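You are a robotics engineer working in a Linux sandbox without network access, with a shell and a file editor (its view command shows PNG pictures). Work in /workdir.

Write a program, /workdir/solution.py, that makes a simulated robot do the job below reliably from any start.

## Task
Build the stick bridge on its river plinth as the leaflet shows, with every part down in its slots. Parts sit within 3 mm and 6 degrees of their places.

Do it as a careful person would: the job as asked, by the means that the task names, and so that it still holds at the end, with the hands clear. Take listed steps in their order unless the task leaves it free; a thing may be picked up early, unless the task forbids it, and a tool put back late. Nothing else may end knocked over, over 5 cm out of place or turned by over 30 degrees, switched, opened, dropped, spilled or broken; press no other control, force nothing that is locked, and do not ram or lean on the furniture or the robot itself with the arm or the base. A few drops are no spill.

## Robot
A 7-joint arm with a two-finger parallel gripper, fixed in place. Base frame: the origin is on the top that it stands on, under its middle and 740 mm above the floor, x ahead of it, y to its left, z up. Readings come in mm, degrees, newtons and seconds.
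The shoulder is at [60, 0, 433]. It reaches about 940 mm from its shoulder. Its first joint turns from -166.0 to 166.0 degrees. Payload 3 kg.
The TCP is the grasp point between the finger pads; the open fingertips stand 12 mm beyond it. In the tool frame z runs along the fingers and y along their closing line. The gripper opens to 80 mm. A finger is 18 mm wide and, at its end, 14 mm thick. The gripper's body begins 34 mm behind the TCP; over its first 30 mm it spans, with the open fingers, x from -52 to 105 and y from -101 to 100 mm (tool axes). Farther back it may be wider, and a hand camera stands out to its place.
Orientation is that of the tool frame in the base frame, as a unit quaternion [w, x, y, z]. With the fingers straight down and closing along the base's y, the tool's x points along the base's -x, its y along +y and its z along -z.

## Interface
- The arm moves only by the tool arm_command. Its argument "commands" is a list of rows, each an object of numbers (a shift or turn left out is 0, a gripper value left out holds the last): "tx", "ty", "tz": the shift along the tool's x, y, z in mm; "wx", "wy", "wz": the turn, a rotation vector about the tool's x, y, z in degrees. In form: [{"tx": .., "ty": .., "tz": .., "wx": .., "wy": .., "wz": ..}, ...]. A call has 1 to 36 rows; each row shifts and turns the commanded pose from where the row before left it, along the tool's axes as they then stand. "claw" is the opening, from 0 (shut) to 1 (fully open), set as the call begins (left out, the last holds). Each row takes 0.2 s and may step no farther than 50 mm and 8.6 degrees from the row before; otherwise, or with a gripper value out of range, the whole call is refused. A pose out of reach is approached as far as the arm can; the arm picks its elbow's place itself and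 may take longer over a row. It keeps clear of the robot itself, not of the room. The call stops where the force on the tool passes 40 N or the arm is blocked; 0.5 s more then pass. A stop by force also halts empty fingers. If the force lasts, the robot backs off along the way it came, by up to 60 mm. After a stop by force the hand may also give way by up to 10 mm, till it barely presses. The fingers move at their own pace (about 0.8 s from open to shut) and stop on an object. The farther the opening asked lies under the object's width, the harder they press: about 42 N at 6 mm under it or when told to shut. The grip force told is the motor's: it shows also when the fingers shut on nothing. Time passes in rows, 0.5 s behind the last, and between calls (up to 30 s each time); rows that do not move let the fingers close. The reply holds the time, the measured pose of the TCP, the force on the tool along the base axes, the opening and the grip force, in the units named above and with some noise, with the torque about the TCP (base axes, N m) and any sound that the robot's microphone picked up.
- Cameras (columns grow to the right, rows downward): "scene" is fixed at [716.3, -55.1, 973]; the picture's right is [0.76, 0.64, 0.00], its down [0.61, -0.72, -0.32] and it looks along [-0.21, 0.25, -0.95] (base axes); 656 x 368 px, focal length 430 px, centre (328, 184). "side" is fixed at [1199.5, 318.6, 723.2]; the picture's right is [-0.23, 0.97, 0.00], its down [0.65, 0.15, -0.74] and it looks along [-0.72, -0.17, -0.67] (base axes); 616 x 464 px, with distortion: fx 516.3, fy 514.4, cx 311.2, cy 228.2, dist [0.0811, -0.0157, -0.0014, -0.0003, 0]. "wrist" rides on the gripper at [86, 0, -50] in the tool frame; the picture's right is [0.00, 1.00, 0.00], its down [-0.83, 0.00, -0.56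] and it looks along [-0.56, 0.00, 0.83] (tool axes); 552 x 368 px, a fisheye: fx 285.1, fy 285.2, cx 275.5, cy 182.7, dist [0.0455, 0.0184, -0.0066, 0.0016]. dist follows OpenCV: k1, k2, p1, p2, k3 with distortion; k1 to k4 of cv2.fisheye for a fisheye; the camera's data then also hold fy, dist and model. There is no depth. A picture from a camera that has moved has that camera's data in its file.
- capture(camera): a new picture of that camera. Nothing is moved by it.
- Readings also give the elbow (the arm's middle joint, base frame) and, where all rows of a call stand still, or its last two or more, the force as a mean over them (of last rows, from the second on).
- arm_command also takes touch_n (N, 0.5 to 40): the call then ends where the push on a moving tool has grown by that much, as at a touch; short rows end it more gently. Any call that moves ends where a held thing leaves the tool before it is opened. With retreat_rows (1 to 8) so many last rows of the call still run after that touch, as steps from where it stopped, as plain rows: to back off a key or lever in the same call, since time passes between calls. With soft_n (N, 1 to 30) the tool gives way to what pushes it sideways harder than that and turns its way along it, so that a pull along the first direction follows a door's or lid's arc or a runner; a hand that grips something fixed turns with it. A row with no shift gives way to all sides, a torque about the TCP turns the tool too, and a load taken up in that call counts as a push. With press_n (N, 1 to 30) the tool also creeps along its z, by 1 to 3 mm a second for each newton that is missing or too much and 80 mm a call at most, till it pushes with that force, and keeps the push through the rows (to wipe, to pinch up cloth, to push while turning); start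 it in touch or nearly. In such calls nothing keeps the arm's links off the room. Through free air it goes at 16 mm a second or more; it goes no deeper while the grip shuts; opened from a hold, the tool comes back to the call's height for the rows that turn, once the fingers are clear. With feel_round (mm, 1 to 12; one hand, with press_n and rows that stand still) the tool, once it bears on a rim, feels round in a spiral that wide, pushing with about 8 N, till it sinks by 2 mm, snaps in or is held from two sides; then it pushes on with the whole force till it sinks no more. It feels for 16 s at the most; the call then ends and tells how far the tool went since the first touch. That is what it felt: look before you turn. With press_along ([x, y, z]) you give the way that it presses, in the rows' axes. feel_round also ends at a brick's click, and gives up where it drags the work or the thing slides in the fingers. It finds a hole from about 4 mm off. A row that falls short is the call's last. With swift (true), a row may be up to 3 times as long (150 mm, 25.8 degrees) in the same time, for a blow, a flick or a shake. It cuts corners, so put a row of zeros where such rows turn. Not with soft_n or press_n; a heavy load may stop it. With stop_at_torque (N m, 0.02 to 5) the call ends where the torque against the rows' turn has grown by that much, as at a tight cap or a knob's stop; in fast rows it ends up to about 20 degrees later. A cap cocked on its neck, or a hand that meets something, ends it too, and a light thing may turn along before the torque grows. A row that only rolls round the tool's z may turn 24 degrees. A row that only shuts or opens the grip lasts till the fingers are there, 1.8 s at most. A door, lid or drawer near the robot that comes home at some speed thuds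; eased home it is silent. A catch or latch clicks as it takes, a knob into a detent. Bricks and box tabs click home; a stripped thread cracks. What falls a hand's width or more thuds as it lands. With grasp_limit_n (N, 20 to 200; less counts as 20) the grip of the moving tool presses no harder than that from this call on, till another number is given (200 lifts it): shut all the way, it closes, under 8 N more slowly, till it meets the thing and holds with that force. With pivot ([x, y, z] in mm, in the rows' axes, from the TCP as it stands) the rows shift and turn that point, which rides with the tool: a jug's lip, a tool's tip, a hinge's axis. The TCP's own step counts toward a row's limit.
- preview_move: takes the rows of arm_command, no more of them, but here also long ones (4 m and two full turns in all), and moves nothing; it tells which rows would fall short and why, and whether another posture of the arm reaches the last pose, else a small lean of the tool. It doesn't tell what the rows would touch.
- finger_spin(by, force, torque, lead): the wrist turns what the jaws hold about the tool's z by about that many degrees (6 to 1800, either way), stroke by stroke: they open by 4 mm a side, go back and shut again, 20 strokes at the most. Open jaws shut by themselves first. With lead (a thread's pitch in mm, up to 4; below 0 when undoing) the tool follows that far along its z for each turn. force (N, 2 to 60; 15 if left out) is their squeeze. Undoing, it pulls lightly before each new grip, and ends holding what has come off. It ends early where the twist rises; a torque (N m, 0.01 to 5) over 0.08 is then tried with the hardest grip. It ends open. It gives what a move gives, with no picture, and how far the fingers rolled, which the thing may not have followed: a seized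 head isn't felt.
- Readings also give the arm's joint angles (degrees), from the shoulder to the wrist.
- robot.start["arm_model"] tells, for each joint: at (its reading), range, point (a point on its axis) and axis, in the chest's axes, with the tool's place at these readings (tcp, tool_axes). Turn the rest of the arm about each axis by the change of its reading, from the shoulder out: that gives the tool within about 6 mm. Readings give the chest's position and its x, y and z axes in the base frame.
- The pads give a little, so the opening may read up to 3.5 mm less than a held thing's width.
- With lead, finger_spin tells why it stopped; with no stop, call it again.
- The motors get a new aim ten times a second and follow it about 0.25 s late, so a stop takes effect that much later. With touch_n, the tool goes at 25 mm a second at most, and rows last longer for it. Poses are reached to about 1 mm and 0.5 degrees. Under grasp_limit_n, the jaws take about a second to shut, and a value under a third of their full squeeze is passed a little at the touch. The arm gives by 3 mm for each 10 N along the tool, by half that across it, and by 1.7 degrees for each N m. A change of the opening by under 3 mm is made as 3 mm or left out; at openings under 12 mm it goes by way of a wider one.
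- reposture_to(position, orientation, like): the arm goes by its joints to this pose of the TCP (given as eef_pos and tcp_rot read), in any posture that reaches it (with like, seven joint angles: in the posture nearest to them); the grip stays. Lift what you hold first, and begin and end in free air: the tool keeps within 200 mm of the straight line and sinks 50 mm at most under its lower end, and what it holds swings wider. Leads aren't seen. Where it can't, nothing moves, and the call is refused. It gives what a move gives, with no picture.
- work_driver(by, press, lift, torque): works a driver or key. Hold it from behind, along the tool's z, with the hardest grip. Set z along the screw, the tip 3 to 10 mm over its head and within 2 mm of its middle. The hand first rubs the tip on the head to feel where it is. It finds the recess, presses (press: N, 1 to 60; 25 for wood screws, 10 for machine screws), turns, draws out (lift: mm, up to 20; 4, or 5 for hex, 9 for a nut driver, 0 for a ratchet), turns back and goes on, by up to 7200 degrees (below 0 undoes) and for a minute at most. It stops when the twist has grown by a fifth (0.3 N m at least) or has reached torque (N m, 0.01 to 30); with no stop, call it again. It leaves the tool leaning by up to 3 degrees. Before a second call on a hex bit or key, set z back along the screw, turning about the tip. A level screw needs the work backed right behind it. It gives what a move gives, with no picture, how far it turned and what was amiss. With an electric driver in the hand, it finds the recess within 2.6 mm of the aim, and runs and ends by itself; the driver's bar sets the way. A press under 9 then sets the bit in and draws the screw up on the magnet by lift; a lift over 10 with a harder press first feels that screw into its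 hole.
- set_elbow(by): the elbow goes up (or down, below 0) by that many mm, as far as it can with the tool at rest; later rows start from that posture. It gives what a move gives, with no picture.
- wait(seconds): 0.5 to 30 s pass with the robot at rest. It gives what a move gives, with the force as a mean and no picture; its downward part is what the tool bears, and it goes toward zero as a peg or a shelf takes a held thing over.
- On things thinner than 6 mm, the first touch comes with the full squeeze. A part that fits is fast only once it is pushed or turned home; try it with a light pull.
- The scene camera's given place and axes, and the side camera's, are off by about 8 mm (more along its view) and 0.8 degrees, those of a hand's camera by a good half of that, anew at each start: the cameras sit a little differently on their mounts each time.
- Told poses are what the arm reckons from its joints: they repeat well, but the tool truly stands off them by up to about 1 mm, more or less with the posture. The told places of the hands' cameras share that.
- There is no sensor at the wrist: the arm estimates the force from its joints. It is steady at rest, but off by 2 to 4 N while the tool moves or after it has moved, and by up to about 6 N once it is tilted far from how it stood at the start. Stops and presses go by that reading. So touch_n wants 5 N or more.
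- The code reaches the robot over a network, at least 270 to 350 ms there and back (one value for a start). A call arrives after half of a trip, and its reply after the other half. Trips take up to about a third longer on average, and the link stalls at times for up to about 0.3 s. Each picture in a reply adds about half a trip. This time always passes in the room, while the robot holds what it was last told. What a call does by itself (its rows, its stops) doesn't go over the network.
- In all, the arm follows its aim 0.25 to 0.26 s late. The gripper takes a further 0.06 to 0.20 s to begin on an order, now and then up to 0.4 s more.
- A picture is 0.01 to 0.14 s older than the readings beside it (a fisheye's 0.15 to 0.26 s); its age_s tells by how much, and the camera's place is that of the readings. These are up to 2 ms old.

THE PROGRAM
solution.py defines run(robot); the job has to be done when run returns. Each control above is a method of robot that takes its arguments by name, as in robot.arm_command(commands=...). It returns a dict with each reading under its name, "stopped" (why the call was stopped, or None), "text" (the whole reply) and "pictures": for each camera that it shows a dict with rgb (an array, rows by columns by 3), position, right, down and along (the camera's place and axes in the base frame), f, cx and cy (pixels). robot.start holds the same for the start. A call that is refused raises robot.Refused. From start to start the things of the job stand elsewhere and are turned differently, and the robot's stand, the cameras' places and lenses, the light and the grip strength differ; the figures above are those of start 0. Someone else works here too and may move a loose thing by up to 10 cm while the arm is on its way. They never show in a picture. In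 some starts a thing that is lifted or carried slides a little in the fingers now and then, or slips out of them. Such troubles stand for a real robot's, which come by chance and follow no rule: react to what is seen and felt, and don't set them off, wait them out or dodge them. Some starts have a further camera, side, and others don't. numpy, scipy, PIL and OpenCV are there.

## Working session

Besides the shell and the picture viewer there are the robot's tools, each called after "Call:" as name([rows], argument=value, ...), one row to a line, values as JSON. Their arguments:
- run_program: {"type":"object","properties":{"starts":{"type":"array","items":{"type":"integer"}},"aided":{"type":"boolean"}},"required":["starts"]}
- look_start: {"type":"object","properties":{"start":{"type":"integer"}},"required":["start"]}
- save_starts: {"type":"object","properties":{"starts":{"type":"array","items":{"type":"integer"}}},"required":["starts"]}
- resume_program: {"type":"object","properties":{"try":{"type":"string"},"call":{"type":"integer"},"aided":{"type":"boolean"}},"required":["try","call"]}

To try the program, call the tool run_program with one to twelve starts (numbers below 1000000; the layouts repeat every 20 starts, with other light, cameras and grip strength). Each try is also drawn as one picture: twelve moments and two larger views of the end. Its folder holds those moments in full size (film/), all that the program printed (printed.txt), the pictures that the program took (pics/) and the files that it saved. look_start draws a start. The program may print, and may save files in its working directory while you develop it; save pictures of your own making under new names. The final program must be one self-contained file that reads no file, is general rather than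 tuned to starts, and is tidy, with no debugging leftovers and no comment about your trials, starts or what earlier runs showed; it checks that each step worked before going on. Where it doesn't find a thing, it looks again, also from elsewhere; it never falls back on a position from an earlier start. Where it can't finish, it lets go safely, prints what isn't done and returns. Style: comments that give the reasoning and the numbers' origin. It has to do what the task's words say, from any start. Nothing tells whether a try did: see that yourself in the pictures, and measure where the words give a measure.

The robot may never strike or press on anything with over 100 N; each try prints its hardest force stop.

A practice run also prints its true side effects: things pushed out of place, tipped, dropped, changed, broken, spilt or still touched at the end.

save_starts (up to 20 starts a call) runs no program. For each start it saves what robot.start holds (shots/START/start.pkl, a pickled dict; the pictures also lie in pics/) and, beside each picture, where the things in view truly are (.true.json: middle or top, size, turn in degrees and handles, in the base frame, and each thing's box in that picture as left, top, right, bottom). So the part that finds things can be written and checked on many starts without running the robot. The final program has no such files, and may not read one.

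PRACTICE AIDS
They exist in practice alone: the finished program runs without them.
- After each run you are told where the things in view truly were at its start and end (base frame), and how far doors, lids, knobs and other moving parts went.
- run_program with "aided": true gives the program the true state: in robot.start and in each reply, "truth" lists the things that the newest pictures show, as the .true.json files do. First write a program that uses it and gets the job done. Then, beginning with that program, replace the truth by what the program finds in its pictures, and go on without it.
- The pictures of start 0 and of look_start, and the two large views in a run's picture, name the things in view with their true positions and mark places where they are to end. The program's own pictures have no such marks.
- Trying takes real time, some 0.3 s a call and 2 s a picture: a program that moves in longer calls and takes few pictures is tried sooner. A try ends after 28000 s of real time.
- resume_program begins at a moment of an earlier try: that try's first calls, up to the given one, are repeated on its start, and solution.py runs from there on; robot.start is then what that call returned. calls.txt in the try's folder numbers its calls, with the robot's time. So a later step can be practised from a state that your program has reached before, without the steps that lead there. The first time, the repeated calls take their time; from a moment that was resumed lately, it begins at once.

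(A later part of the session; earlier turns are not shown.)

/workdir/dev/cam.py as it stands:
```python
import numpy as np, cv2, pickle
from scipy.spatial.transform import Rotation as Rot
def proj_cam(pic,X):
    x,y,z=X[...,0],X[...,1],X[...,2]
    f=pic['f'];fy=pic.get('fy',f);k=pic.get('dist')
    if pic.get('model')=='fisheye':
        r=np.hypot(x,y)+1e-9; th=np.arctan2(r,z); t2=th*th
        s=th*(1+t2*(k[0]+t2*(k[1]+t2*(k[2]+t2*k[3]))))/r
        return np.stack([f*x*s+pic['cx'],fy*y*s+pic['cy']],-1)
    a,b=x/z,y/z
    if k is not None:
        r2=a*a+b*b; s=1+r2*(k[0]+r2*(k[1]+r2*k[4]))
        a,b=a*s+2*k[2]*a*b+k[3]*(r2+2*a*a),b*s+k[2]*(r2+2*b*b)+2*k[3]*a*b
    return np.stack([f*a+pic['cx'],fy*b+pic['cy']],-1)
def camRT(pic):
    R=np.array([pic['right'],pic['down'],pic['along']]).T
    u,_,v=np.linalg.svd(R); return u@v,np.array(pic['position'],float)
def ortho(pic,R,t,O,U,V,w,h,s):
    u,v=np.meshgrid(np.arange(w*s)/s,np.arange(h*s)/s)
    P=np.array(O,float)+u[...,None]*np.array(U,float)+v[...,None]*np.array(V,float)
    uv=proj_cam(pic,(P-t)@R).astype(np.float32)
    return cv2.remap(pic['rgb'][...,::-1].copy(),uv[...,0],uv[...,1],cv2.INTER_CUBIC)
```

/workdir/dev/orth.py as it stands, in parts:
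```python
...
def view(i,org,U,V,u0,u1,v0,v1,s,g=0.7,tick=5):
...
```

```bash
cd /workdir && cat src/b_vision.py src/c_hand.py && cat dev/lib.py dev/t2.py dev/base.py dev/orth.py
```

```text
# --------------------------------------------------------------------------------------- pictures

def camera_pose(picture):
    """The camera's told pose: x right, y down, z along its view."""
    T = pose(picture['position'])
    axes = np.column_stack([picture[name] for name in ('right', 'down', 'along')])
    T[:3, :3] = Rotation.from_matrix(axes).as_matrix()
    return T


def sample(image, pixels):
    """The image's values at pixels (any shape, last axis column and row); 0 outside."""
    flat = pixels.reshape(-1, 2).astype(np.float32)
    grid = np.resize(flat, (len(flat) // 1024 + 1, 1024, 2))     # remap limits a side's length
    values = cv2.remap(image, grid, None, cv2.INTER_LINEAR)
    return values.reshape(-1, *image.shape[2:])[:len(flat)].reshape(pixels.shape[:-1] + image.shape[2:])


class View:
    """One picture, with the pose of its camera and the things of the robot that show in it."""

    def __init__(self, picture, camera, tool=None, blockers=()):
        self.picture, self.camera, self.tool, self.blockers = picture, camera, tool, list(blockers)
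        self.rgb = cv2.GaussianBlur(picture['rgb'].astype(np.float32), (0, 0), 0.7)
        # Edges of colour count for more than edges of brightness, which shadows and grain make too.
        r, g, b = cv2.split(self.rgb)
        self.tones = cv2.merge([(r + g + b) / 3, 1.2 * (r - g), 1.5 * (g - b)])
        self.slopes = {}

    def pixels(self, points, frame=np.eye(4)):
        """Where points, given in a frame, show in the picture (OpenCV's lens models)."""
        x, y, z = np.moveaxis(moved(inv(self.camera) @ frame, points), -1, 0)
        p, k = self.picture, self.picture.get('dist', np.zeros(5))
        if p.get('model') == 'fisheye':
            r = np.hypot(x, y) + 1e-9
            angle = np.minimum(np.arctan2(r, z), 1.5)
            scale = angle * np.polyval([*k[::-1], 1], angle ** 2) / r
        else:
            z = np.maximum(z, 1)
            r2 = np.minimum((x * x + y * y) / (z * z), 1)
            scale = (1 + r2 * (k[0] + r2 * k[1])) / z
        return np.stack([p['f'] * x * scale + p['cx'], p.get('fy', p['f']) * y * scale + p['cy']], -1)

    def shows(self, pixels, border=3):
        rows, columns = self.rgb.shape[:2]
        return np.all((pixels > border) & (pixels < (columns - 1 - border, rows - 1 - border)), -1)

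    def hidden(self, points, frame, others):
        """Whether any of the placed shapes, or the hand, hides each point."""
        eye, hidden = self.camera[:3, 3], np.zeros(len(points), bool)
        points = moved(frame, points)
        rays = unit(points - eye)
        for shape, T in [*others, *self.blockers]:
            to_middle = moved(T, shape.middle) - eye
            near = ~hidden & (np.linalg.norm(np.cross(rays, to_middle), axis=1) < shape.radius)
            if near.any():
                into = inv(T)
                hidden[near] = shape.hides(moved(into, eye), moved(into, points[near]))
        return hidden

    def edges(self, shape, T, others):
        """The shape's edge points that show in this picture, and the edges' directions there."""
        sight = unit(moved(inv(T), self.camera[:3, 3]) - shape.points)
        one, other = (np.sum(n * sight, 1) for n in np.split(shape.normals, 2, axis=1))
        outline = (one > 0) != (other > 0)
        # A face that is seen nearly edge-on is too thin a stripe to have two edges.
        crease = shape.sharp & (np.minimum(one, other) > 0.2)
        crosswise = np.abs(np.sum(shape.tangents * sight, 1)) < 0.95
        use = np.flatnonzero((outline | crease) & crosswise & self.shows(self.pixels(shape.points, T)))
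        lifted = shape.points[use] + 0.15 * unit(shape.normals[use, :3] + shape.normals[use, 3:])
        use = use[~self.hidden(lifted, T, [(shape, T), *others])]
        return shape.points[use], shape.tangents[use]

    def across(self, points, tangents, T):
        """Pixels of edge points, with the unit vectors across their edges."""
        at = self.pixels(points, T)
        along = unit(self.pixels(points + 0.2 * tangents, T) - at)
        return at, along[..., ::-1] * (1, -1)

    def match(self, at, normal, reach):
        """How far across each edge the picture's own edge lies, and how clear that is (0 to 1)."""
        steps = np.arange(-np.ceil(reach) - 2, np.ceil(reach) + 2.1, 0.5)
        lines = at[:, None] + steps[:, None] * normal[:, None]
        along = (normal[:, ::-1] * (1, -1))[:, None]
        profile = sum(sample(self.tones, lines + k * along) for k in (-1.2, 0, 1.2)) / 3
        slope = np.linalg.norm(profile[:, 2:] - profile[:, :-2], axis=2)
        slope /= 30 + profile[..., 0].mean(1, keepdims=True)
        before, here, after, steps = slope[:, :-2], slope[:, 1:-1], slope[:, 2:], steps[2:-2]
        merit = ((here >= before) & (here > after)) * np.minimum(here, 0.25) ** 0.7 \
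            * np.exp(-(steps / reach) ** 2)
        pick = np.arange(len(at)), merit.argmax(1)
        before, here, after = before[pick], here[pick], after[pick]
        fine = np.clip(0.5 * (before - after) / (before - 2 * here + after - 1e-9), -1, 1)
        clear = np.clip((here - 0.02) / 0.05, 0, 1) * (merit[pick] > 0)
        return steps[pick[1]] + 0.5 * fine, clear * self.shows(lines[:, [0, -1]], 0).all(1)

    def edginess(self, at, normal, blur):
        """How much the picture has an edge of this direction near each pixel (0 to 1)."""
        if blur not in self.slopes:
            light = 30 + cv2.GaussianBlur(self.tones[..., 0], (0, 0), 3)
            dx, dy = (cv2.Sobel(self.tones, -1, k, 1 - k) / 8 / light[..., None] for k in (1, 0))
            # With its angle doubled, an edge's direction can be averaged whichever side is lighter.
            field = cv2.merge([np.sum(dx * dx - dy * dy, 2), np.sum(2 * dx * dy, 2)])
            size = np.linalg.norm(field, axis=2, keepdims=True) + 1e-9
            field *= np.clip((np.sqrt(size) - 0.015) / 0.12, 0, 1) / size
            self.slopes[blur] = cv2.GaussianBlur(field, (0, 0), blur)
        field = sample(self.slopes[blur], at)
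        x, y = normal[..., 0], normal[..., 1]
        return np.maximum(field[..., 0] * (x * x - y * y) + field[..., 1] * 2 * x * y, 0)


def adjust(shape, views, place, spread, others, reaches):
    """Fits a shape's edges to pictures; place(x, view) is its pose for the unknowns x.

    spread is how far each unknown may be expected to lie from 0; reaches, how many pixels away an
    edge is sought in each round. Gives x, and the share of the edges that were found in place.
    """
    spread = np.asarray(spread, float)
    x, share = np.zeros(len(spread)), 0.0
    nudges = np.eye(len(x)) * 0.01
    for reach in reaches:
        slopes, misses, clears = [], [], []
        for view in views:
            T = place(x, view)
            points, tangents = view.edges(shape, T, others)
            if len(points):
                at, normal = view.across(points, tangents, T)
                miss, clear = view.match(at, normal, reach)
                slopes.append(np.column_stack(
                    [np.sum((view.pixels(points, place(x + d, view)) - at) * normal, 1) / 0.01
                     for d in nudges]))
                misses.append(miss)
                clears.append(clear)
        if sum(map(len, misses)) < 20:
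            return x, 0.0
        slope, miss, clear = map(np.concatenate, (slopes, misses, clears))
        step = np.zeros(len(x))
        for scale in np.geomspace(reach, max(reach / 4, 0.5), 5):    # sheds wrong matches by degrees
            weight = clear / (1 + ((miss - slope @ step) / scale) ** 2) ** 2
            step = np.linalg.solve(slope.T @ (weight[:, None] * slope) + np.diag(spread ** -2),
                                   slope.T @ (weight * miss) - x / spread ** 2)
        x = x + step
        share = np.mean(clear * (np.abs(miss - slope @ step) < 1))
    return x, share


def fit(shape, T, views, others, spread, reaches=(4, 3, 2, 1.5)):
    """The shape's pose near T; spread is for shifts and turns along its own axes, about its middle."""
    to_middle = T @ pose(shape.middle)
    back = pose(-shape.middle)

    def place(x, view=None):
        return to_middle @ pose(x[:3], x[3:]) @ back

    x, share = adjust(shape, views, place, spread, others, reaches)
    return place(x), share


def best_of(shape, poses, views, others, blur):
    """Of poses that lie near the first one, that whose edges meet most edges in the pictures."""
    poses = np.array(poses)
    score = np.zeros(len(poses))
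    for view in views:
        points, tangents = view.edges(shape, poses[0], others)
        if len(points):
            every = len(points) // 200 + 1
            points, tangents = points[::every], tangents[::every]
            turns = poses[:, :3, :3].transpose(0, 2, 1)
            at, normal = view.across(points @ turns + poses[:, None, :3, 3], tangents @ turns, np.eye(4))
            score += every * view.edginess(at, normal, blur).sum(1)
    return poses[score.argmax()]


# ---------------------------------------------------------------------------------------- the hand

def fingers(opening, margin=0):
    """Both fingers in the tool frame: the pads, and the shanks that flare out behind them."""
    y, m = opening / 2, margin
    pad = box((-9 - m, 9 + m), (y - m / 2, y + 14 + m), (-11 - m, 12 + m))
    shank = prism([(y + 5 - m, -11), (y + 14 + m, -2), (y + 28 + m, -24), (y + 28 + m, -36),
                   (y + 5 - m, -36)], 0, -10 - m, 10 + m)
    return Shape(both_sides(1, pad, shank), spacing=3)
import glob,pickle,sys,time,json
exec(''.join(open(f).read() for f in sorted(glob.glob('/workdir/src/*.py'))))
def overlay(view,things,sc=3,crop=None,g=0.8,others=()):
    im=cv2.resize(np.clip((view.picture['rgb'][...,::-1]/255.)**g*255,0,255).astype(np.uint8),None,fx=sc,fy=sc,interpolation=cv2.INTER_CUBIC)
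    for i,(sh,T) in enumerate(things):
        p,t=view.edges(sh,T,[o for j,o in enumerate(things) if j!=i]+list(others))
        if not len(p): continue
        at,n=view.across(p,t,T); m,c=view.match(at,n,1.5)
        for a,nn,mm,cc in zip(at,n,m,c):
            q=(a+0.5)*sc-0.5; tt=nn[::-1]*(1,-1)*sc*0.8
            col=(0,255,0) if abs(mm)<0.5 and cc>.5 else (255,255,0) if abs(mm)<1 and cc>.5 else (255,0,255)
            cv2.line(im,tuple(((q-tt)*16).astype(int)),tuple(((q+tt)*16).astype(int)),col,1,cv2.LINE_AA,4)
    for sh,T in view.blockers:
        for a in view.pixels(sh.points,T): cv2.circle(im,tuple((a*sc).astype(int)),1,(0,0,255),-1)
    if crop: im=im[crop[2]*sc:crop[3]*sc,crop[0]*sc:crop[1]*sc]
    return im
def grid(ims,cols):
    h=max(i.shape[0] for i in ims);w=max(i.shape[1] for i in ims)
    ims=[cv2.copyMakeBorder(i,0,h-i.shape[0],0,w-i.shape[1],0) for i in ims]
    while len(ims)%cols: ims.append(np.zeros_like(ims[0]))
    return np.vstack([np.hstack(ims[i:i+cols]) for i in range(0,len(ims),cols)])
def vec(T): return np.r_[T[:3,3],turn_of(T)].round(2)
np.set_printoptions(suppress=True,linewidth=200)
from lib import *
O=pickle.load(open('dev/posed.pkl','rb'))
S=pickle.load(open('runs/004_start18/shots.pkl','rb'))
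mount=pose((79.2,.5,-47.95),(-26.91,-26.61,87.06))
B=pose((520,-156,0))
K=[('plinth',0,45,19,0)]+[('pier',x,-85,19,0) for x in(-120,0,120)]+[('deck',218,y,27,90) for y in(-72,72)]+[('truss',x,5,27,90) for x in(-215,-280)]+[('tie',x,y,19,90) for x,y in((292,-65),(292,65),(342,0))]
things=[(SHAPES[k],B@pose((x,y,z),(0,0,a))) for k,x,y,z,a in K]
print({k:len(s.points) for k,s in SHAPES.items()})
V={}
for i,(p,C) in O.items():
    tool=C@inv(mount); V[i]=View(p,C,tool,[(fingers(S[i][2]['grip_width'],1),tool)])
new=[]
for j,(sh,T) in enumerate(things):
    oth=things[:j]+things[j+1:]
    t0=time.time();T1,q=fit(sh,T,list(V.values()),oth,[3,3,3,3,3,3]); new.append((sh,T1))
    print(K[j],vec(inv(T)@T1),round(q,2),round(time.time()-t0,2))
    if j in(0,2,4,6,9):
      for i,v in V.items():
        n=len(v.edges(sh,T,oth)[0])
        if n>100:
            T2,q=fit(sh,T1,[v],oth,[3,3,.01,.01,.01,3]);T3,q3=fit(sh,T1,[v],oth,[3,3,3,3,3,3]); print('     ',i,n,vec(inv(T1)@T2)[[0,1,5]],round(q,2),vec(inv(T1)@T3))
cv2.imwrite('pics/a.png',grid([overlay(V[i],new,2) for i in (2,5,14,15,17,20)],2))
cv2.imwrite('pics/b.png',grid([overlay(V[i],new,2) for i in (23,25,28,30,32,34)],2))
import numpy as np, cv2, pickle
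from scipy.spatial.transform import Rotation as Rot

def pose_of(r):
    w,x,y,z=r['tcp_rot']
    return np.array(r['eef_pos'],float), Rot.from_quat([x,y,z,w]).as_matrix()
def Rz(a): return Rot.from_euler('z',a,degrees=True).as_matrix()
def down(yaw, pitch=0):
    return Rz(yaw)@np.diag([-1.,1,-1])@Rot.from_euler('y',pitch,degrees=True).as_matrix()
class Arm:
    def __init__(s,robot):
        s.robot=robot; s.r=robot.start; s.p,s.R=pose_of(s.r)
    def go(s,p,R,step=45,**kw):
        p=np.array(p,float)
        rv=Rot.from_matrix(s.R.T@R).as_rotvec()
        n=int(max(1,np.ceil(np.linalg.norm(p-s.p)/step),np.ceil(np.degrees(np.linalg.norm(rv))/8)))
        rows=[];Rc=s.R
        for i in range(n):
            t=Rc.T@(p-s.p)/n; w=np.degrees(rv)/n
            rows.append(dict(zip(('tx','ty','tz','wx','wy','wz'),map(float,[*t,*w]))))
            Rc=Rc@Rot.from_rotvec(rv/n).as_matrix()
        for i in range(0,n,36):
            s.r=s.robot.arm_command(commands=rows[i:i+36],**kw)
        s.p,s.R=p,R
        pm,Rm=pose_of(s.r)
        print('go',p.round(1),'err',(pm-p).round(1),np.degrees(Rot.from_matrix(Rm@R.T).as_rotvec()).round(2),s.r['stopped'],s.r['t'],s.r['joint angles'],list(s.r.get('pictures',{})))
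        if s.r['stopped']: s.p,s.R=pm,Rm
        return s.r
from gridfit import *
O=pickle.load(open('dev/posed.pkl','rb'))
def view(i,org,U,V,u0,u1,v0,v1,s,g=0.7,tick=5):
    p,C=O[i];U=np.array(U,float);V=np.array(V,float)
    im=ortho(p,C[:3,:3],C[:3,3],B+org+u0*U+v1*V,U,-V,u1-u0,v1-v0,s)
    im=np.clip((im/255.)**g*265,0,255).astype(np.uint8)
    ov=im.copy()
    for u in range(u0,u1):
        if u%tick==0:
            cv2.line(ov,((u-u0)*s,0),((u-u0)*s,im.shape[0]),(255,255,0),1)
            if u%(2*tick)==0: cv2.putText(im,str(u),((u-u0)*s+2,12),0,0.42,(255,255,255),1);cv2.putText(ov,str(u),((u-u0)*s+2,12),0,0.42,(255,255,255),1)
    for v in range(v0,v1):
        if v%tick==0:
            cv2.line(ov,(0,(v1-v)*s),(im.shape[1],(v1-v)*s),(255,255,0),1)
            for k in (im,ov): cv2.putText(k,str(v),(2,(v1-v)*s-2),0,0.42,(255,255,255),1)
    return cv2.addWeighted(im,0.7,ov,0.3,0)
```

View /workdir/start0/pics/000_scene.png

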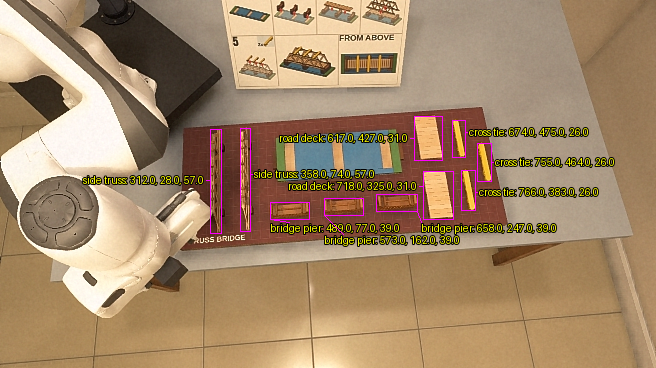

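```bash
cd /workdir && ls pics runs/004_start18 runs/004_start18/pics | head -100; cat shots/0/*.true.json 2>/dev/null | head -50; ls shots/0 shots/0/pics; cat dev/ex2.py
```

```text
pics:
a.png
b.png
c.png
hand0scene.png
hand0side.png
hand90scene.png
hand90side.png
l1.png
m1.png
m2.png
m3.png
scenes0.png
scenes1.png

runs/004_start18:
calls.txt
film
film.png
pics
printed.txt
shots.pkl
solution.py

runs/004_start18/pics:
000_scene.json
000_scene.png
000_side.json
000_side.png
000_wrist.json
000_wrist.png
005_wrist.json
005_wrist.png
009_wrist.json
009_wrist.png
013_wrist.json
013_wrist.png
016_wrist.json
016_wrist.png
020_wrist.json
020_wrist.png
024_wrist.json
024_wrist.png
027_wrist.json
027_wrist.png
030_scene.json
030_scene.png
031_side.json
031_side.png
035_wrist.json
035_wrist.png
037_scene.json
037_scene.png
038_side.json
038_side.png
043_wrist.json
043_wrist.png
046_wrist.json
046_wrist.png
050_wrist.json
050_wrist.png
054_wrist.json
054_wrist.png
058_wrist.json
058_wrist.png
061_wrist.json
061_wrist.png
065_wrist.json
065_wrist.png
068_wrist.json
068_wrist.png
072_wrist.json
072_wrist.png
076_wrist.json
076_wrist.png
079_wrist.json
079_wrist.png
083_wrist.json
083_wrist.png
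089_wrist.json
089_wrist.png
093_wrist.json
093_wrist.png
096_wrist.json
096_wrist.png
100_wrist.json
100_wrist.png
103_wrist.json
103_wrist.png
107_wrist.json
107_wrist.png
110_wrist.json
110_wrist.png
147_wrist.json
147_wrist.png
151_wrist.json
151_wrist.png
154_wrist.json
154_wrist.png
158_wrist.json
shots/0:
pics
start.pkl

shots/0/pics:
000_scene.json
000_scene.png
000_scene.true.json
000_side.json
000_side.png
000_side.true.json
000_wrist.json
000_wrist.png
000_wrist.true.json
def run(robot):
    a=Arm(robot)
    B=np.array([520,-156,0.]); yaw=0
    W=lambda x,y,z: B+Rz(yaw)@np.array([x,y,z],float)
    shots=[]
    def snap(n):
        w=robot.wait(seconds=0.5)
        r=robot.capture(camera='wrist'); shots.append((n,r,w))
    def both(n):
        w=robot.wait(seconds=0.5)
        for c in ('scene','side'):
            r=robot.capture(camera=c); shots.append((n+c,r,w))
    a.go(W(0,-20,300),down(0))
    for y in (-90,0,90,170):
        a.go(W(0,45,150),down(y)); snap('plinth')
    a.go(W(114,45,70),down(170)); snap('pocket')
    a.go(W(114,45,70),down(90)); snap('pocket')
    a.go(W(0,45,70),down(90)); snap('pocket')
    both('hand90')
    a.go(W(0,45,70),down(0)); snap('pocket')
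    both('hand0')
    a.go(W(-114,45,70),down(0),claw=0.3) if False else None
    a.go(W(0,20,100),down(-90))
    a.go(W(0,-60,85),down(-90)); snap('pier')
    print('pitch',down(0,25)[:,2])
    a.go(W(0,-70,85),down(-90,-25)); snap('pier')
    a.go(W(0,-115,85),down(-90,0)); snap('pier')
    a.go(W(40,-85,85),down(0,0)); snap('pier')
    a.go(W(218,-40,80),down(90,0)); snap('deck')
    a.go(W(218,-90,60),down(90,0)); snap('deck')
    a.go(W(218,-90,75),down(90,-25)); snap('deck')
    a.go(W(292,65,70),down(90,0)); snap('tie')
    a.go(W(292,45,60),down(90,0)); snap('tie')
    a.go(W(292,45,80),down(0,-25)); snap('tie')
    a.go(W(280,65,65),down(0,-28)); snap('tie')
    a.go(W(292,65,50),down(0,0)); snap('tie')
    a.go(W(0,0,160),down(0))
    a.go(W(-150,5,140),down(150)); 
    a.go(W(-215,5,120),down(165)); snap('truss')
    a.go(W(-190,5,125),down(165,-20)); snap('truss')
    a.go(W(-190,-60,125),down(165,-20)); snap('truss')
    a.go(W(-190,70,125),down(165,-20)); snap('truss')
    a.go(W(-215,-20,125),down(90)); snap('truss')
    a.go(W(-215,-70,125),down(90)); snap('truss')
    a.go(W(-190,-70,125),down(110)); snap('truss')
    a.go(W(0,0,120),down(90))
    p=W(0,0,120)
    for d in ([0.5,0,0],[1,0,0],[1.5,0,0],[2,0,0],[1.5,0,0],[1,0,0],[1,0.5,0],[1,1,0],[1,0.5,0],[1,0,0],[1,0,-5],[1,0,-10],[1,0,-20],[1,0,-30]):
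        a.go(p+d,down(90)); w=robot.wait(seconds=0.5); print('   ',(np.array(w['eef_pos'])-p-d).round(1),w['ft_force'])
    for c in (0.6,0.3,0.15,0):
        robot.arm_command(commands=[{}]*5,claw=c); snap('claw')
    print(robot.preview_move(commands=[dict(ty=600)])['text'])
    print(robot.preview_move(commands=[dict(ty=-50)]))
    pickle.dump(shots,open('shots.pkl','wb'))
```

```bash
cd /workdir && python3 dev/t2.py | grep -v '^   ' ; python3 -c "
import pickle
S=pickle.load(open('runs/004_start18/shots.pkl','rb'))
for i,s in enumerate(S): print(i,s[0],s[2]['eef_pos'],s[2]['grip_width'])
print(S[0][2]['text']); print(S[0][2].keys()); print({k:(v if k!='rgb' else v.shape) for k,v in S[0][1]['pictures']['wrist'].items()})
"; cat shots/0/pics/000_scene.true.json | head -c 2500
```

```text
{'plinth': 1206, 'pier': 580, 'deck': 364, 'truss': 1464, 'tie': 496}
('plinth', 0, 45, 19, 0) [ 0.   -0.01  0.01  0.05  0.    0.  ] 0.92 0.31
('pier', -120, -85, 19, 0) [-0.02 -0.06 -0.11 -0.04 -0.04  0.02] 0.91 0.17
('pier', 0, -85, 19, 0) [-0.04 -0.2  -0.11 -0.31  0.03 -0.01] 0.92 0.15
('pier', 120, -85, 19, 0) [ 0.13 -0.06 -0.05 -0.09 -0.19 -0.02] 0.92 0.16
('deck', 218, -72, 27, 90) [-0.29 -0.03  0.14 -0.39  0.18 -0.08] 0.9 0.13
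('deck', 218, 72, 27, 90) [ 0.32 -0.17 -0.12 -0.04  0.04 -0.06] 0.89 0.17
('truss', -215, 5, 27, 90) [ 0.01  0.02  0.39 -0.04 -0.06 -0.07] 0.78 0.32
('truss', -280, 5, 27, 90) [ 0.01  0.11  0.42  0.13 -0.   -0.09] 0.82 0.32
('tie', 292, -65, 19, 90) [-0.08 -0.22 -0.06 -0.95 -0.02 -0.06] 0.86 0.14
('tie', 292, 65, 19, 90) [-0.   -0.17 -0.07 -0.38 -0.   -0.  ] 0.89 0.15
('tie', 342, 0, 19, 90) [-0.1  -0.13 -0.11 -0.4   0.08 -0.14] 0.84 0.13
0 plinth [520.3, -109.4, 150.3] 80.0
1 plinth [519.9, -110.4, 150.2] 80.0
2 plinth [520.4, -110.2, 150.2] 80.0
3 plinth [520.4, -110.5, 150.2] 80.0
4 pocket [634.1, -110.5, 69.9] 80.0
5 pocket [634.0, -110.9, 70.0] 80.0
6 pocket [520.4, -111.3, 69.9] 80.0
7 hand90scene [520.4, -111.3, 69.9] 80.0
8 hand90side [520.4, -111.3, 69.9] 80.0
9 pocket [520.3, -110.5, 70.3] 80.0
10 hand0scene [520.3, -110.5, 70.3] 80.0
11 hand0side [520.3, -110.5, 70.3] 80.0
12 pier [520.2, -216.0, 84.7] 80.0
13 pier [520.0, -226.0, 84.8] 80.0
14 pier [520.5, -271.1, 85.3] 80.0
15 pier [560.0, -241.0, 85.2] 80.0
16 deck [738.4, -195.3, 80.4] 80.0
17 deck [738.3, -245.8, 60.2] 80.0
18 deck [738.4, -245.7, 75.7] 80.0
19 tie [811.9, -90.0, 70.6] 80.0
20 tie [811.6, -110.0, 60.3] 80.0
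21 tie [811.8, -110.8, 80.6] 80.0
22 tie [799.9, -90.3, 65.8] 80.0
23 tie [812.2, -90.1, 50.8] 80.0
24 truss [305.5, -150.8, 120.5] 80.0
25 truss [330.3, -150.4, 125.1] 80.0
26 truss [330.5, -215.4, 125.6] 80.0
27 truss [330.5, -85.5, 125.9] 80.0
28 truss [305.8, -174.8, 125.9] 80.0
29 truss [305.5, -225.2, 125.3] 80.0
30 truss [330.5, -225.3, 125.3] 80.0
31 claw [521.3, -155.6, 90.4] 48.0
32 claw [521.3, -155.6, 90.3] 24.0
33 claw [521.3, -155.6, 90.3] 12.0
34 claw [521.3, -155.6, 90.3] 0.0
t: 6.7
eef_pos: [520.3, -109.4, 150.3]
tcp_rot: [0.0, 0.707, 0.707, -0.001]
ft_force: [-0.2, -1.2, 1.4]
mean force: [-0.25, -1.24, 1.29]
torque: [0.43, -0.01, -0.05]
grip_width: 80.0
finger_force: 0.1
joint angles: [2.5, 21.8, -13.3, 140.9, 15.3, 18.5, 65.6]
elbow: [252.1, -10.6, 697.1]
chest position: [-0.1, 0.0, 433.0]
chest axes: [[1.0, 0.0, 0.0], [0.0, 1.0, 0.0], [0.0, 0.0, 1.0]]
dict_keys(['stopped', 'text', 't', 'eef_pos', 'tcp_rot', 'ft_force', 'mean force', 'torque', 'grip_width', 'finger_force', 'joint angles', 'elbow', 'chest position', 'chest axes', 'pictures'])
{'position': array([520.6, -23.6, 199.7]), 'right': array([ 1.e+00, -3.e-04, -3.e-03]), 'down': array([ 0.0015, -0.8263,  0.5632]), 'along': array([-0.0027, -0.5632, -0.8263]), 'f': 285.1, 'cx': 275.5, 'cy': 182.7, 'fy': 285.2, 'dist': array([ 0.0455,  0.0184, -0.0066,  0.0016]), 'model': 'fisheye', 'age_s': 0.185, 'rgb': (368, 552, 3)}
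{"time_s": 0.0, "things": [{"name": "bridge pier", "centre": [489.0, 77.0, 39.0], "size": [22.0, 84.0, 40.0], "yaw": 135.0, "tilt": 0, "foot_top_z": [19.0, 59.0], "box": [270, 202, 309, 219]}, {"name": "bridge pier", "centre": [573.0, 162.0, 39.0], "size": [22.0, 84.0, 40.0], "yaw": 135.0, "tilt": 0, "foot_top_z": [19.0, 59.0], "box": [324, 198, 363, 215]}, {"name": "bridge pier", "centre": [658.0, 247.0, 39.0], "size": [22.0, 84.0, 40.0], "yaw": 135.0, "tilt": 0, "foot_top_z": [19.0, 59.0], "box": [376, 194, 417, 211]}, {"name": "road deck", "centre": [718.0, 325.0, 31.0], "size": [110.0, 50.0, 8.0], "yaw": 135.0, "tilt": 0, "foot_top_z": [27.0, 35.0], "box": [423, 171, 453, 219]}, {"name": "road deck", "centre": [617.0, 427.0, 31.0], "size": [110.0, 50.0, 8.0], "yaw": 135.0, "tilt": 0, "foot_top_z": [27.0, 35.0], "box": [414, 116, 442, 160]}, {"name": "side truss", "centre": [358.0, 74.0, 57.0], "size": [254.0, 6.0, 73.0], "yaw": 135.0, "tilt": 0, "foot_top_z": [21.0, 94.0], "box": [240, 128, 250, 231]}, {"name": "side truss", "centre": [312.0, 28.0, 57.0], "size": [254.0, 6.0, 73.0], "yaw": 135.0, "tilt": 0, "foot_top_z": [21.0, 94.0], "box": [210, 129, 221, 233]}, {"name": "cross tie", "centre": [766.0, 383.0, 26.0], "size": [12.0, 92.0, 13.0], "yaw": 45.0, "tilt": 0, "foot_top_z": [19.0, 32.0], "box": [461, 170, 475, 210]}, {"name": "cross tie", "centre": [674.0, 475.0, 26.0], "size": [12.0, 92.0, 13.0], "yaw": 45.0, "tilt": 0, "foot_top_z": [19.0, 32.0], "box": [452, 120, 465, 157]}, {"name": "cross tie", "centre": [755.0, 464.0, 26.0], "size": [12.0, 92.0, 13.0], "yaw": 45.0, "tilt": 0, "foot_top_z": [19.0, 32.0], "box": [477, 143, 491, 181]}]}
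```

View /workdir/pics/b.png

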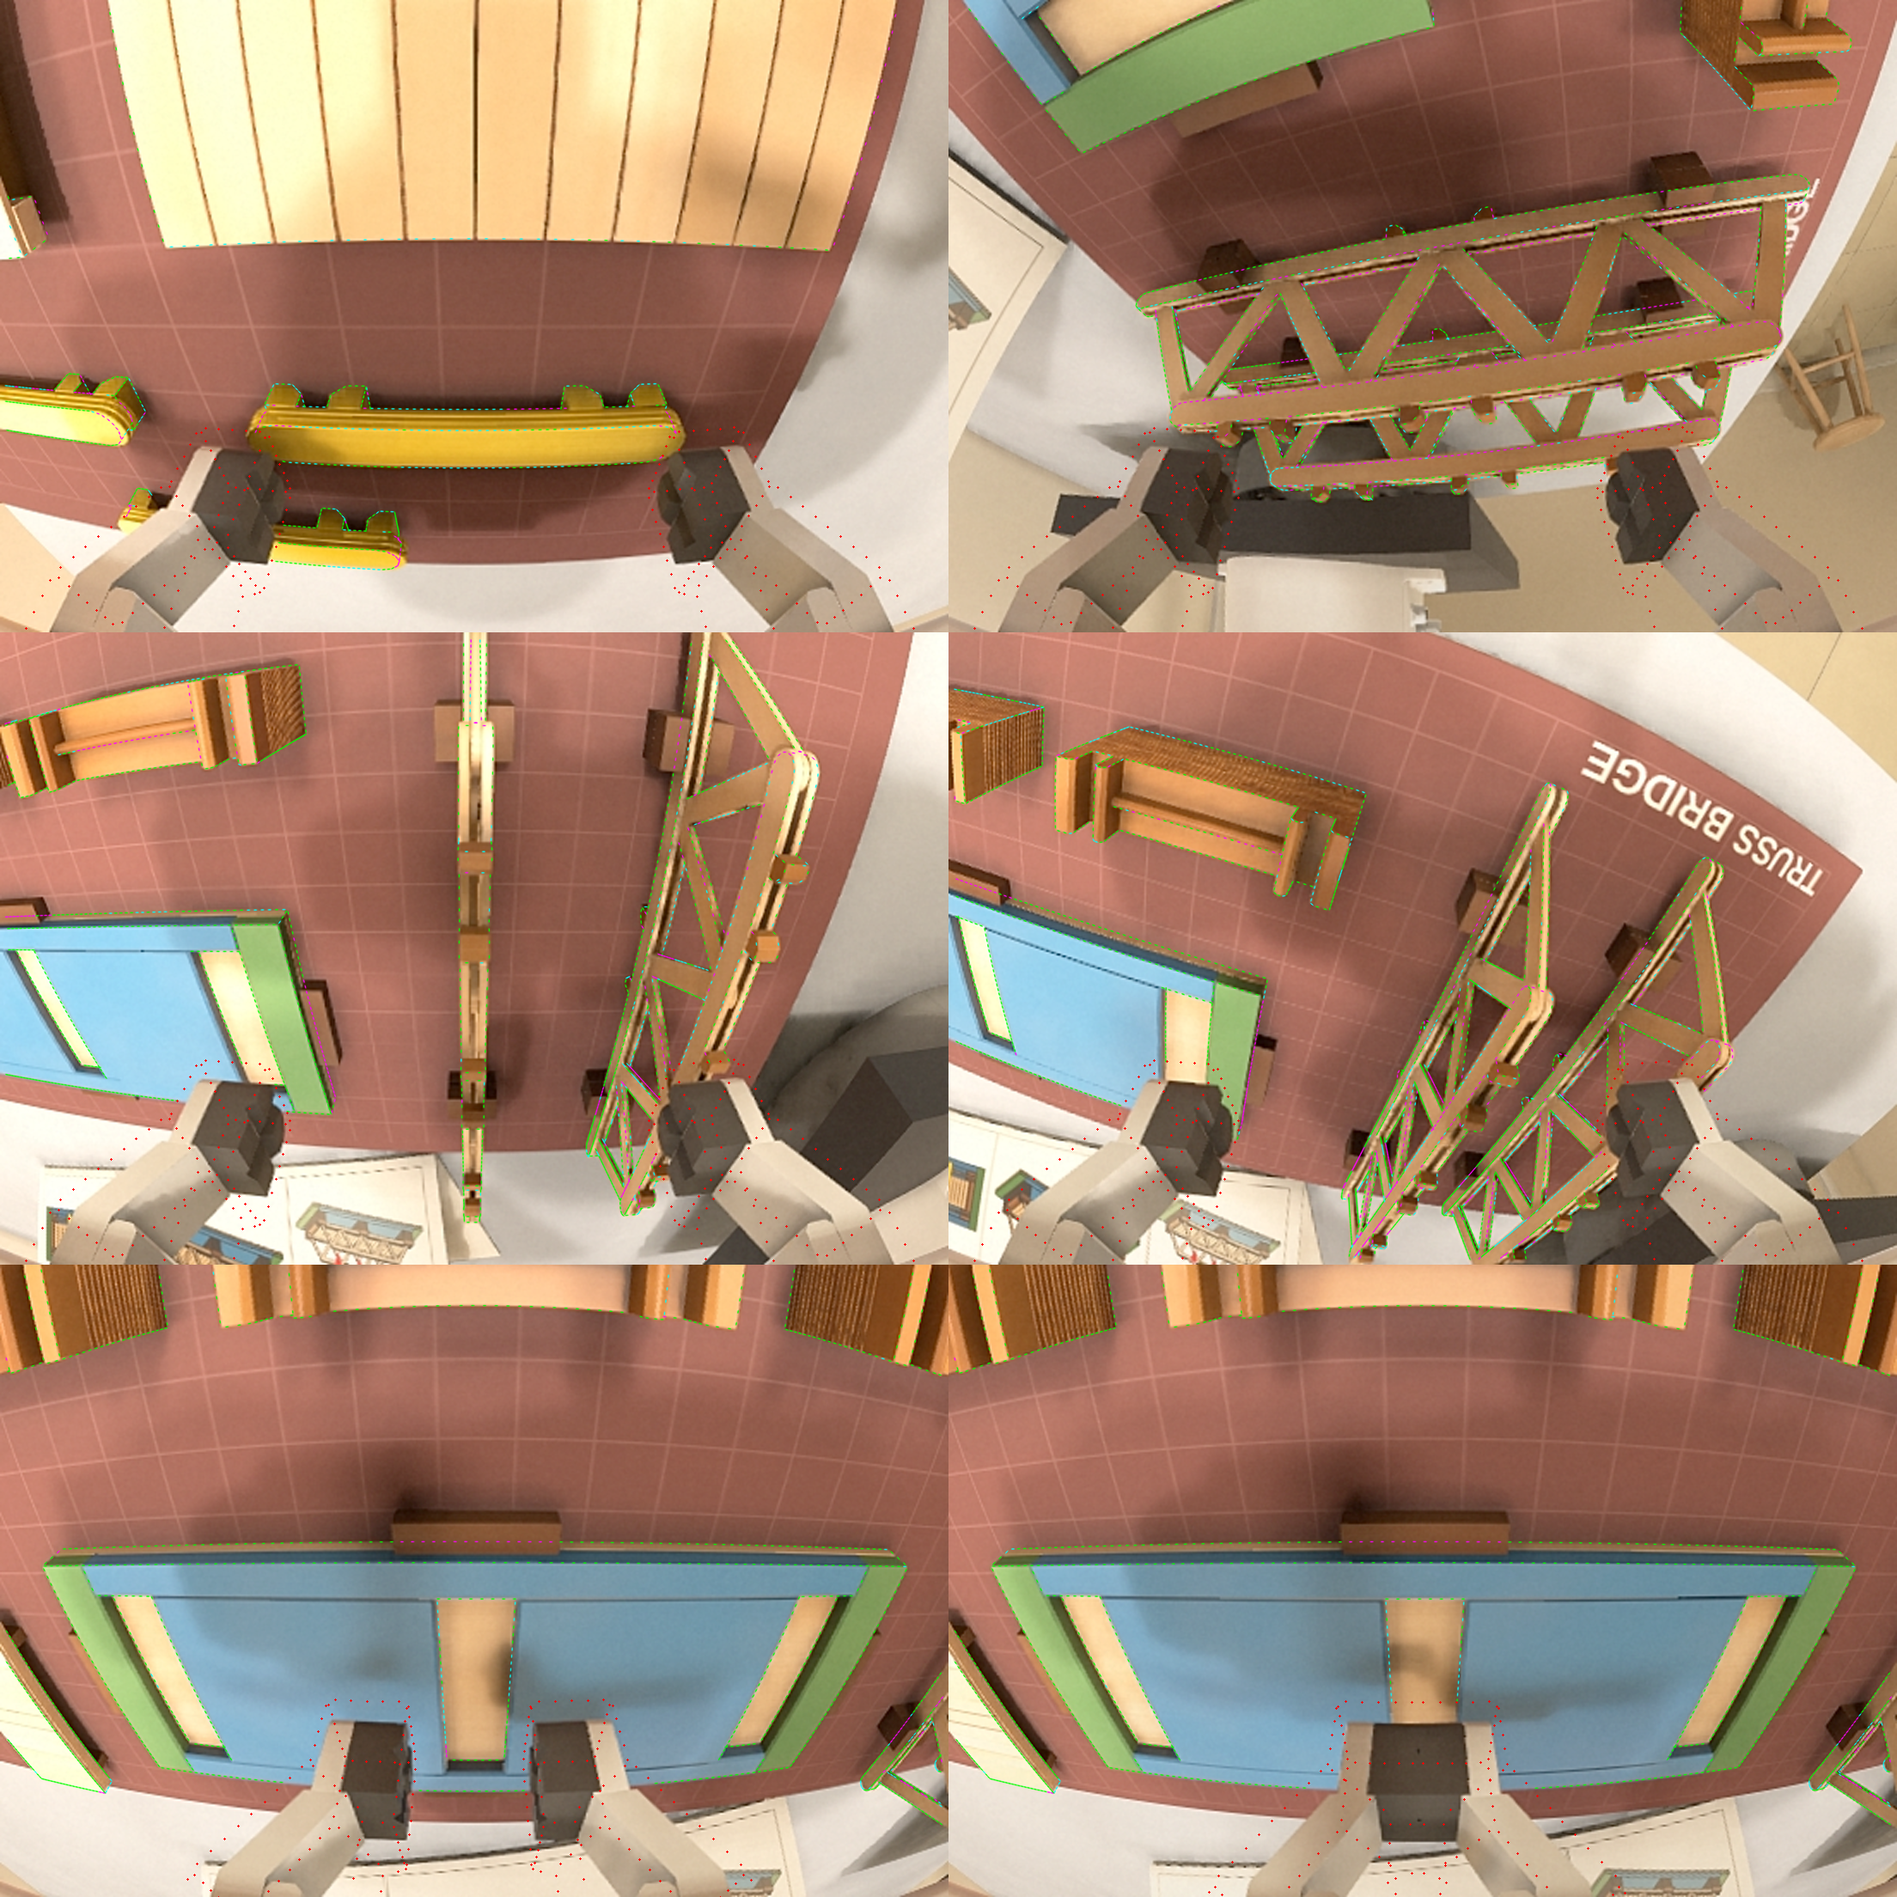

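```bash
cd /workdir && cat > dev/t3.py <<'E'
import sys; sys.path.insert(0,'dev')
from orth import *
a=view(25,np.array([-212,5,27.]),(0,1,0),(0,0,1),-20,135,-10,72,10)
b=view(23,np.array([292,65,32.]),(0,1,0),(1,0,0),20,55,-12,12,20,tick=2)
c=view(23,np.array([298,65,19.]),(0,1,0),(0,0,1),15,55,-3,18,20,tick=2)
d=view(20,np.array([292,65,32.]),(0,1,0),(1,0,0),20,55,-12,12,20,tick=2)
def pad(i,w): return cv2.copyMakeBorder(i,0,0,0,w-i.shape[1],0)
bd=np.hstack([b,d])
im=np.vstack([a,pad(bd,a.shape[1]),pad(c,a.shape[1])])
cv2.imwrite('pics/a.png',im)
E
python3 dev/t3.py; sed -n 1,20p dev/gridfit.py
```

```text
import sys; sys.path.insert(0,'dev')
from cam import *
from scipy.optimize import least_squares
from scipy.ndimage import map_coordinates
def T(R,t):
    M=np.eye(4);M[:3,:3]=R;M[:3,3]=t;return M
def ex(v): return T(Rot.from_rotvec(np.radians(v[3:])).as_matrix(),v[:3])
def lg(M): return np.r_[M[:3,3],np.degrees(Rot.from_matrix(M[:3,:3]).as_rotvec())]
def pr(pic,C,P): return proj_cam(pic,(P-C[:3,3])@C[:3,:3])
B=np.array([520,-156,0.])
P=[];D=[]
for x in np.arange(-350,351,20):
    for y in np.arange(-140,140,20):
        for o in (5,10,15): P.append([x,y+o,19]);D.append([0,1,0])
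for x in np.arange(-350,350,20):
    for y in np.arange(-140,141,20):
        for o in (5,10,15): P.append([x+o,y,19]);D.append([1,0,0])
P=np.array(P,float)+B;D=np.array(D,float)
def meas(pic,C,rmm):
    im=cv2.GaussianBlur(pic['rgb'].astype(np.float32),(0,0),0.7)
```

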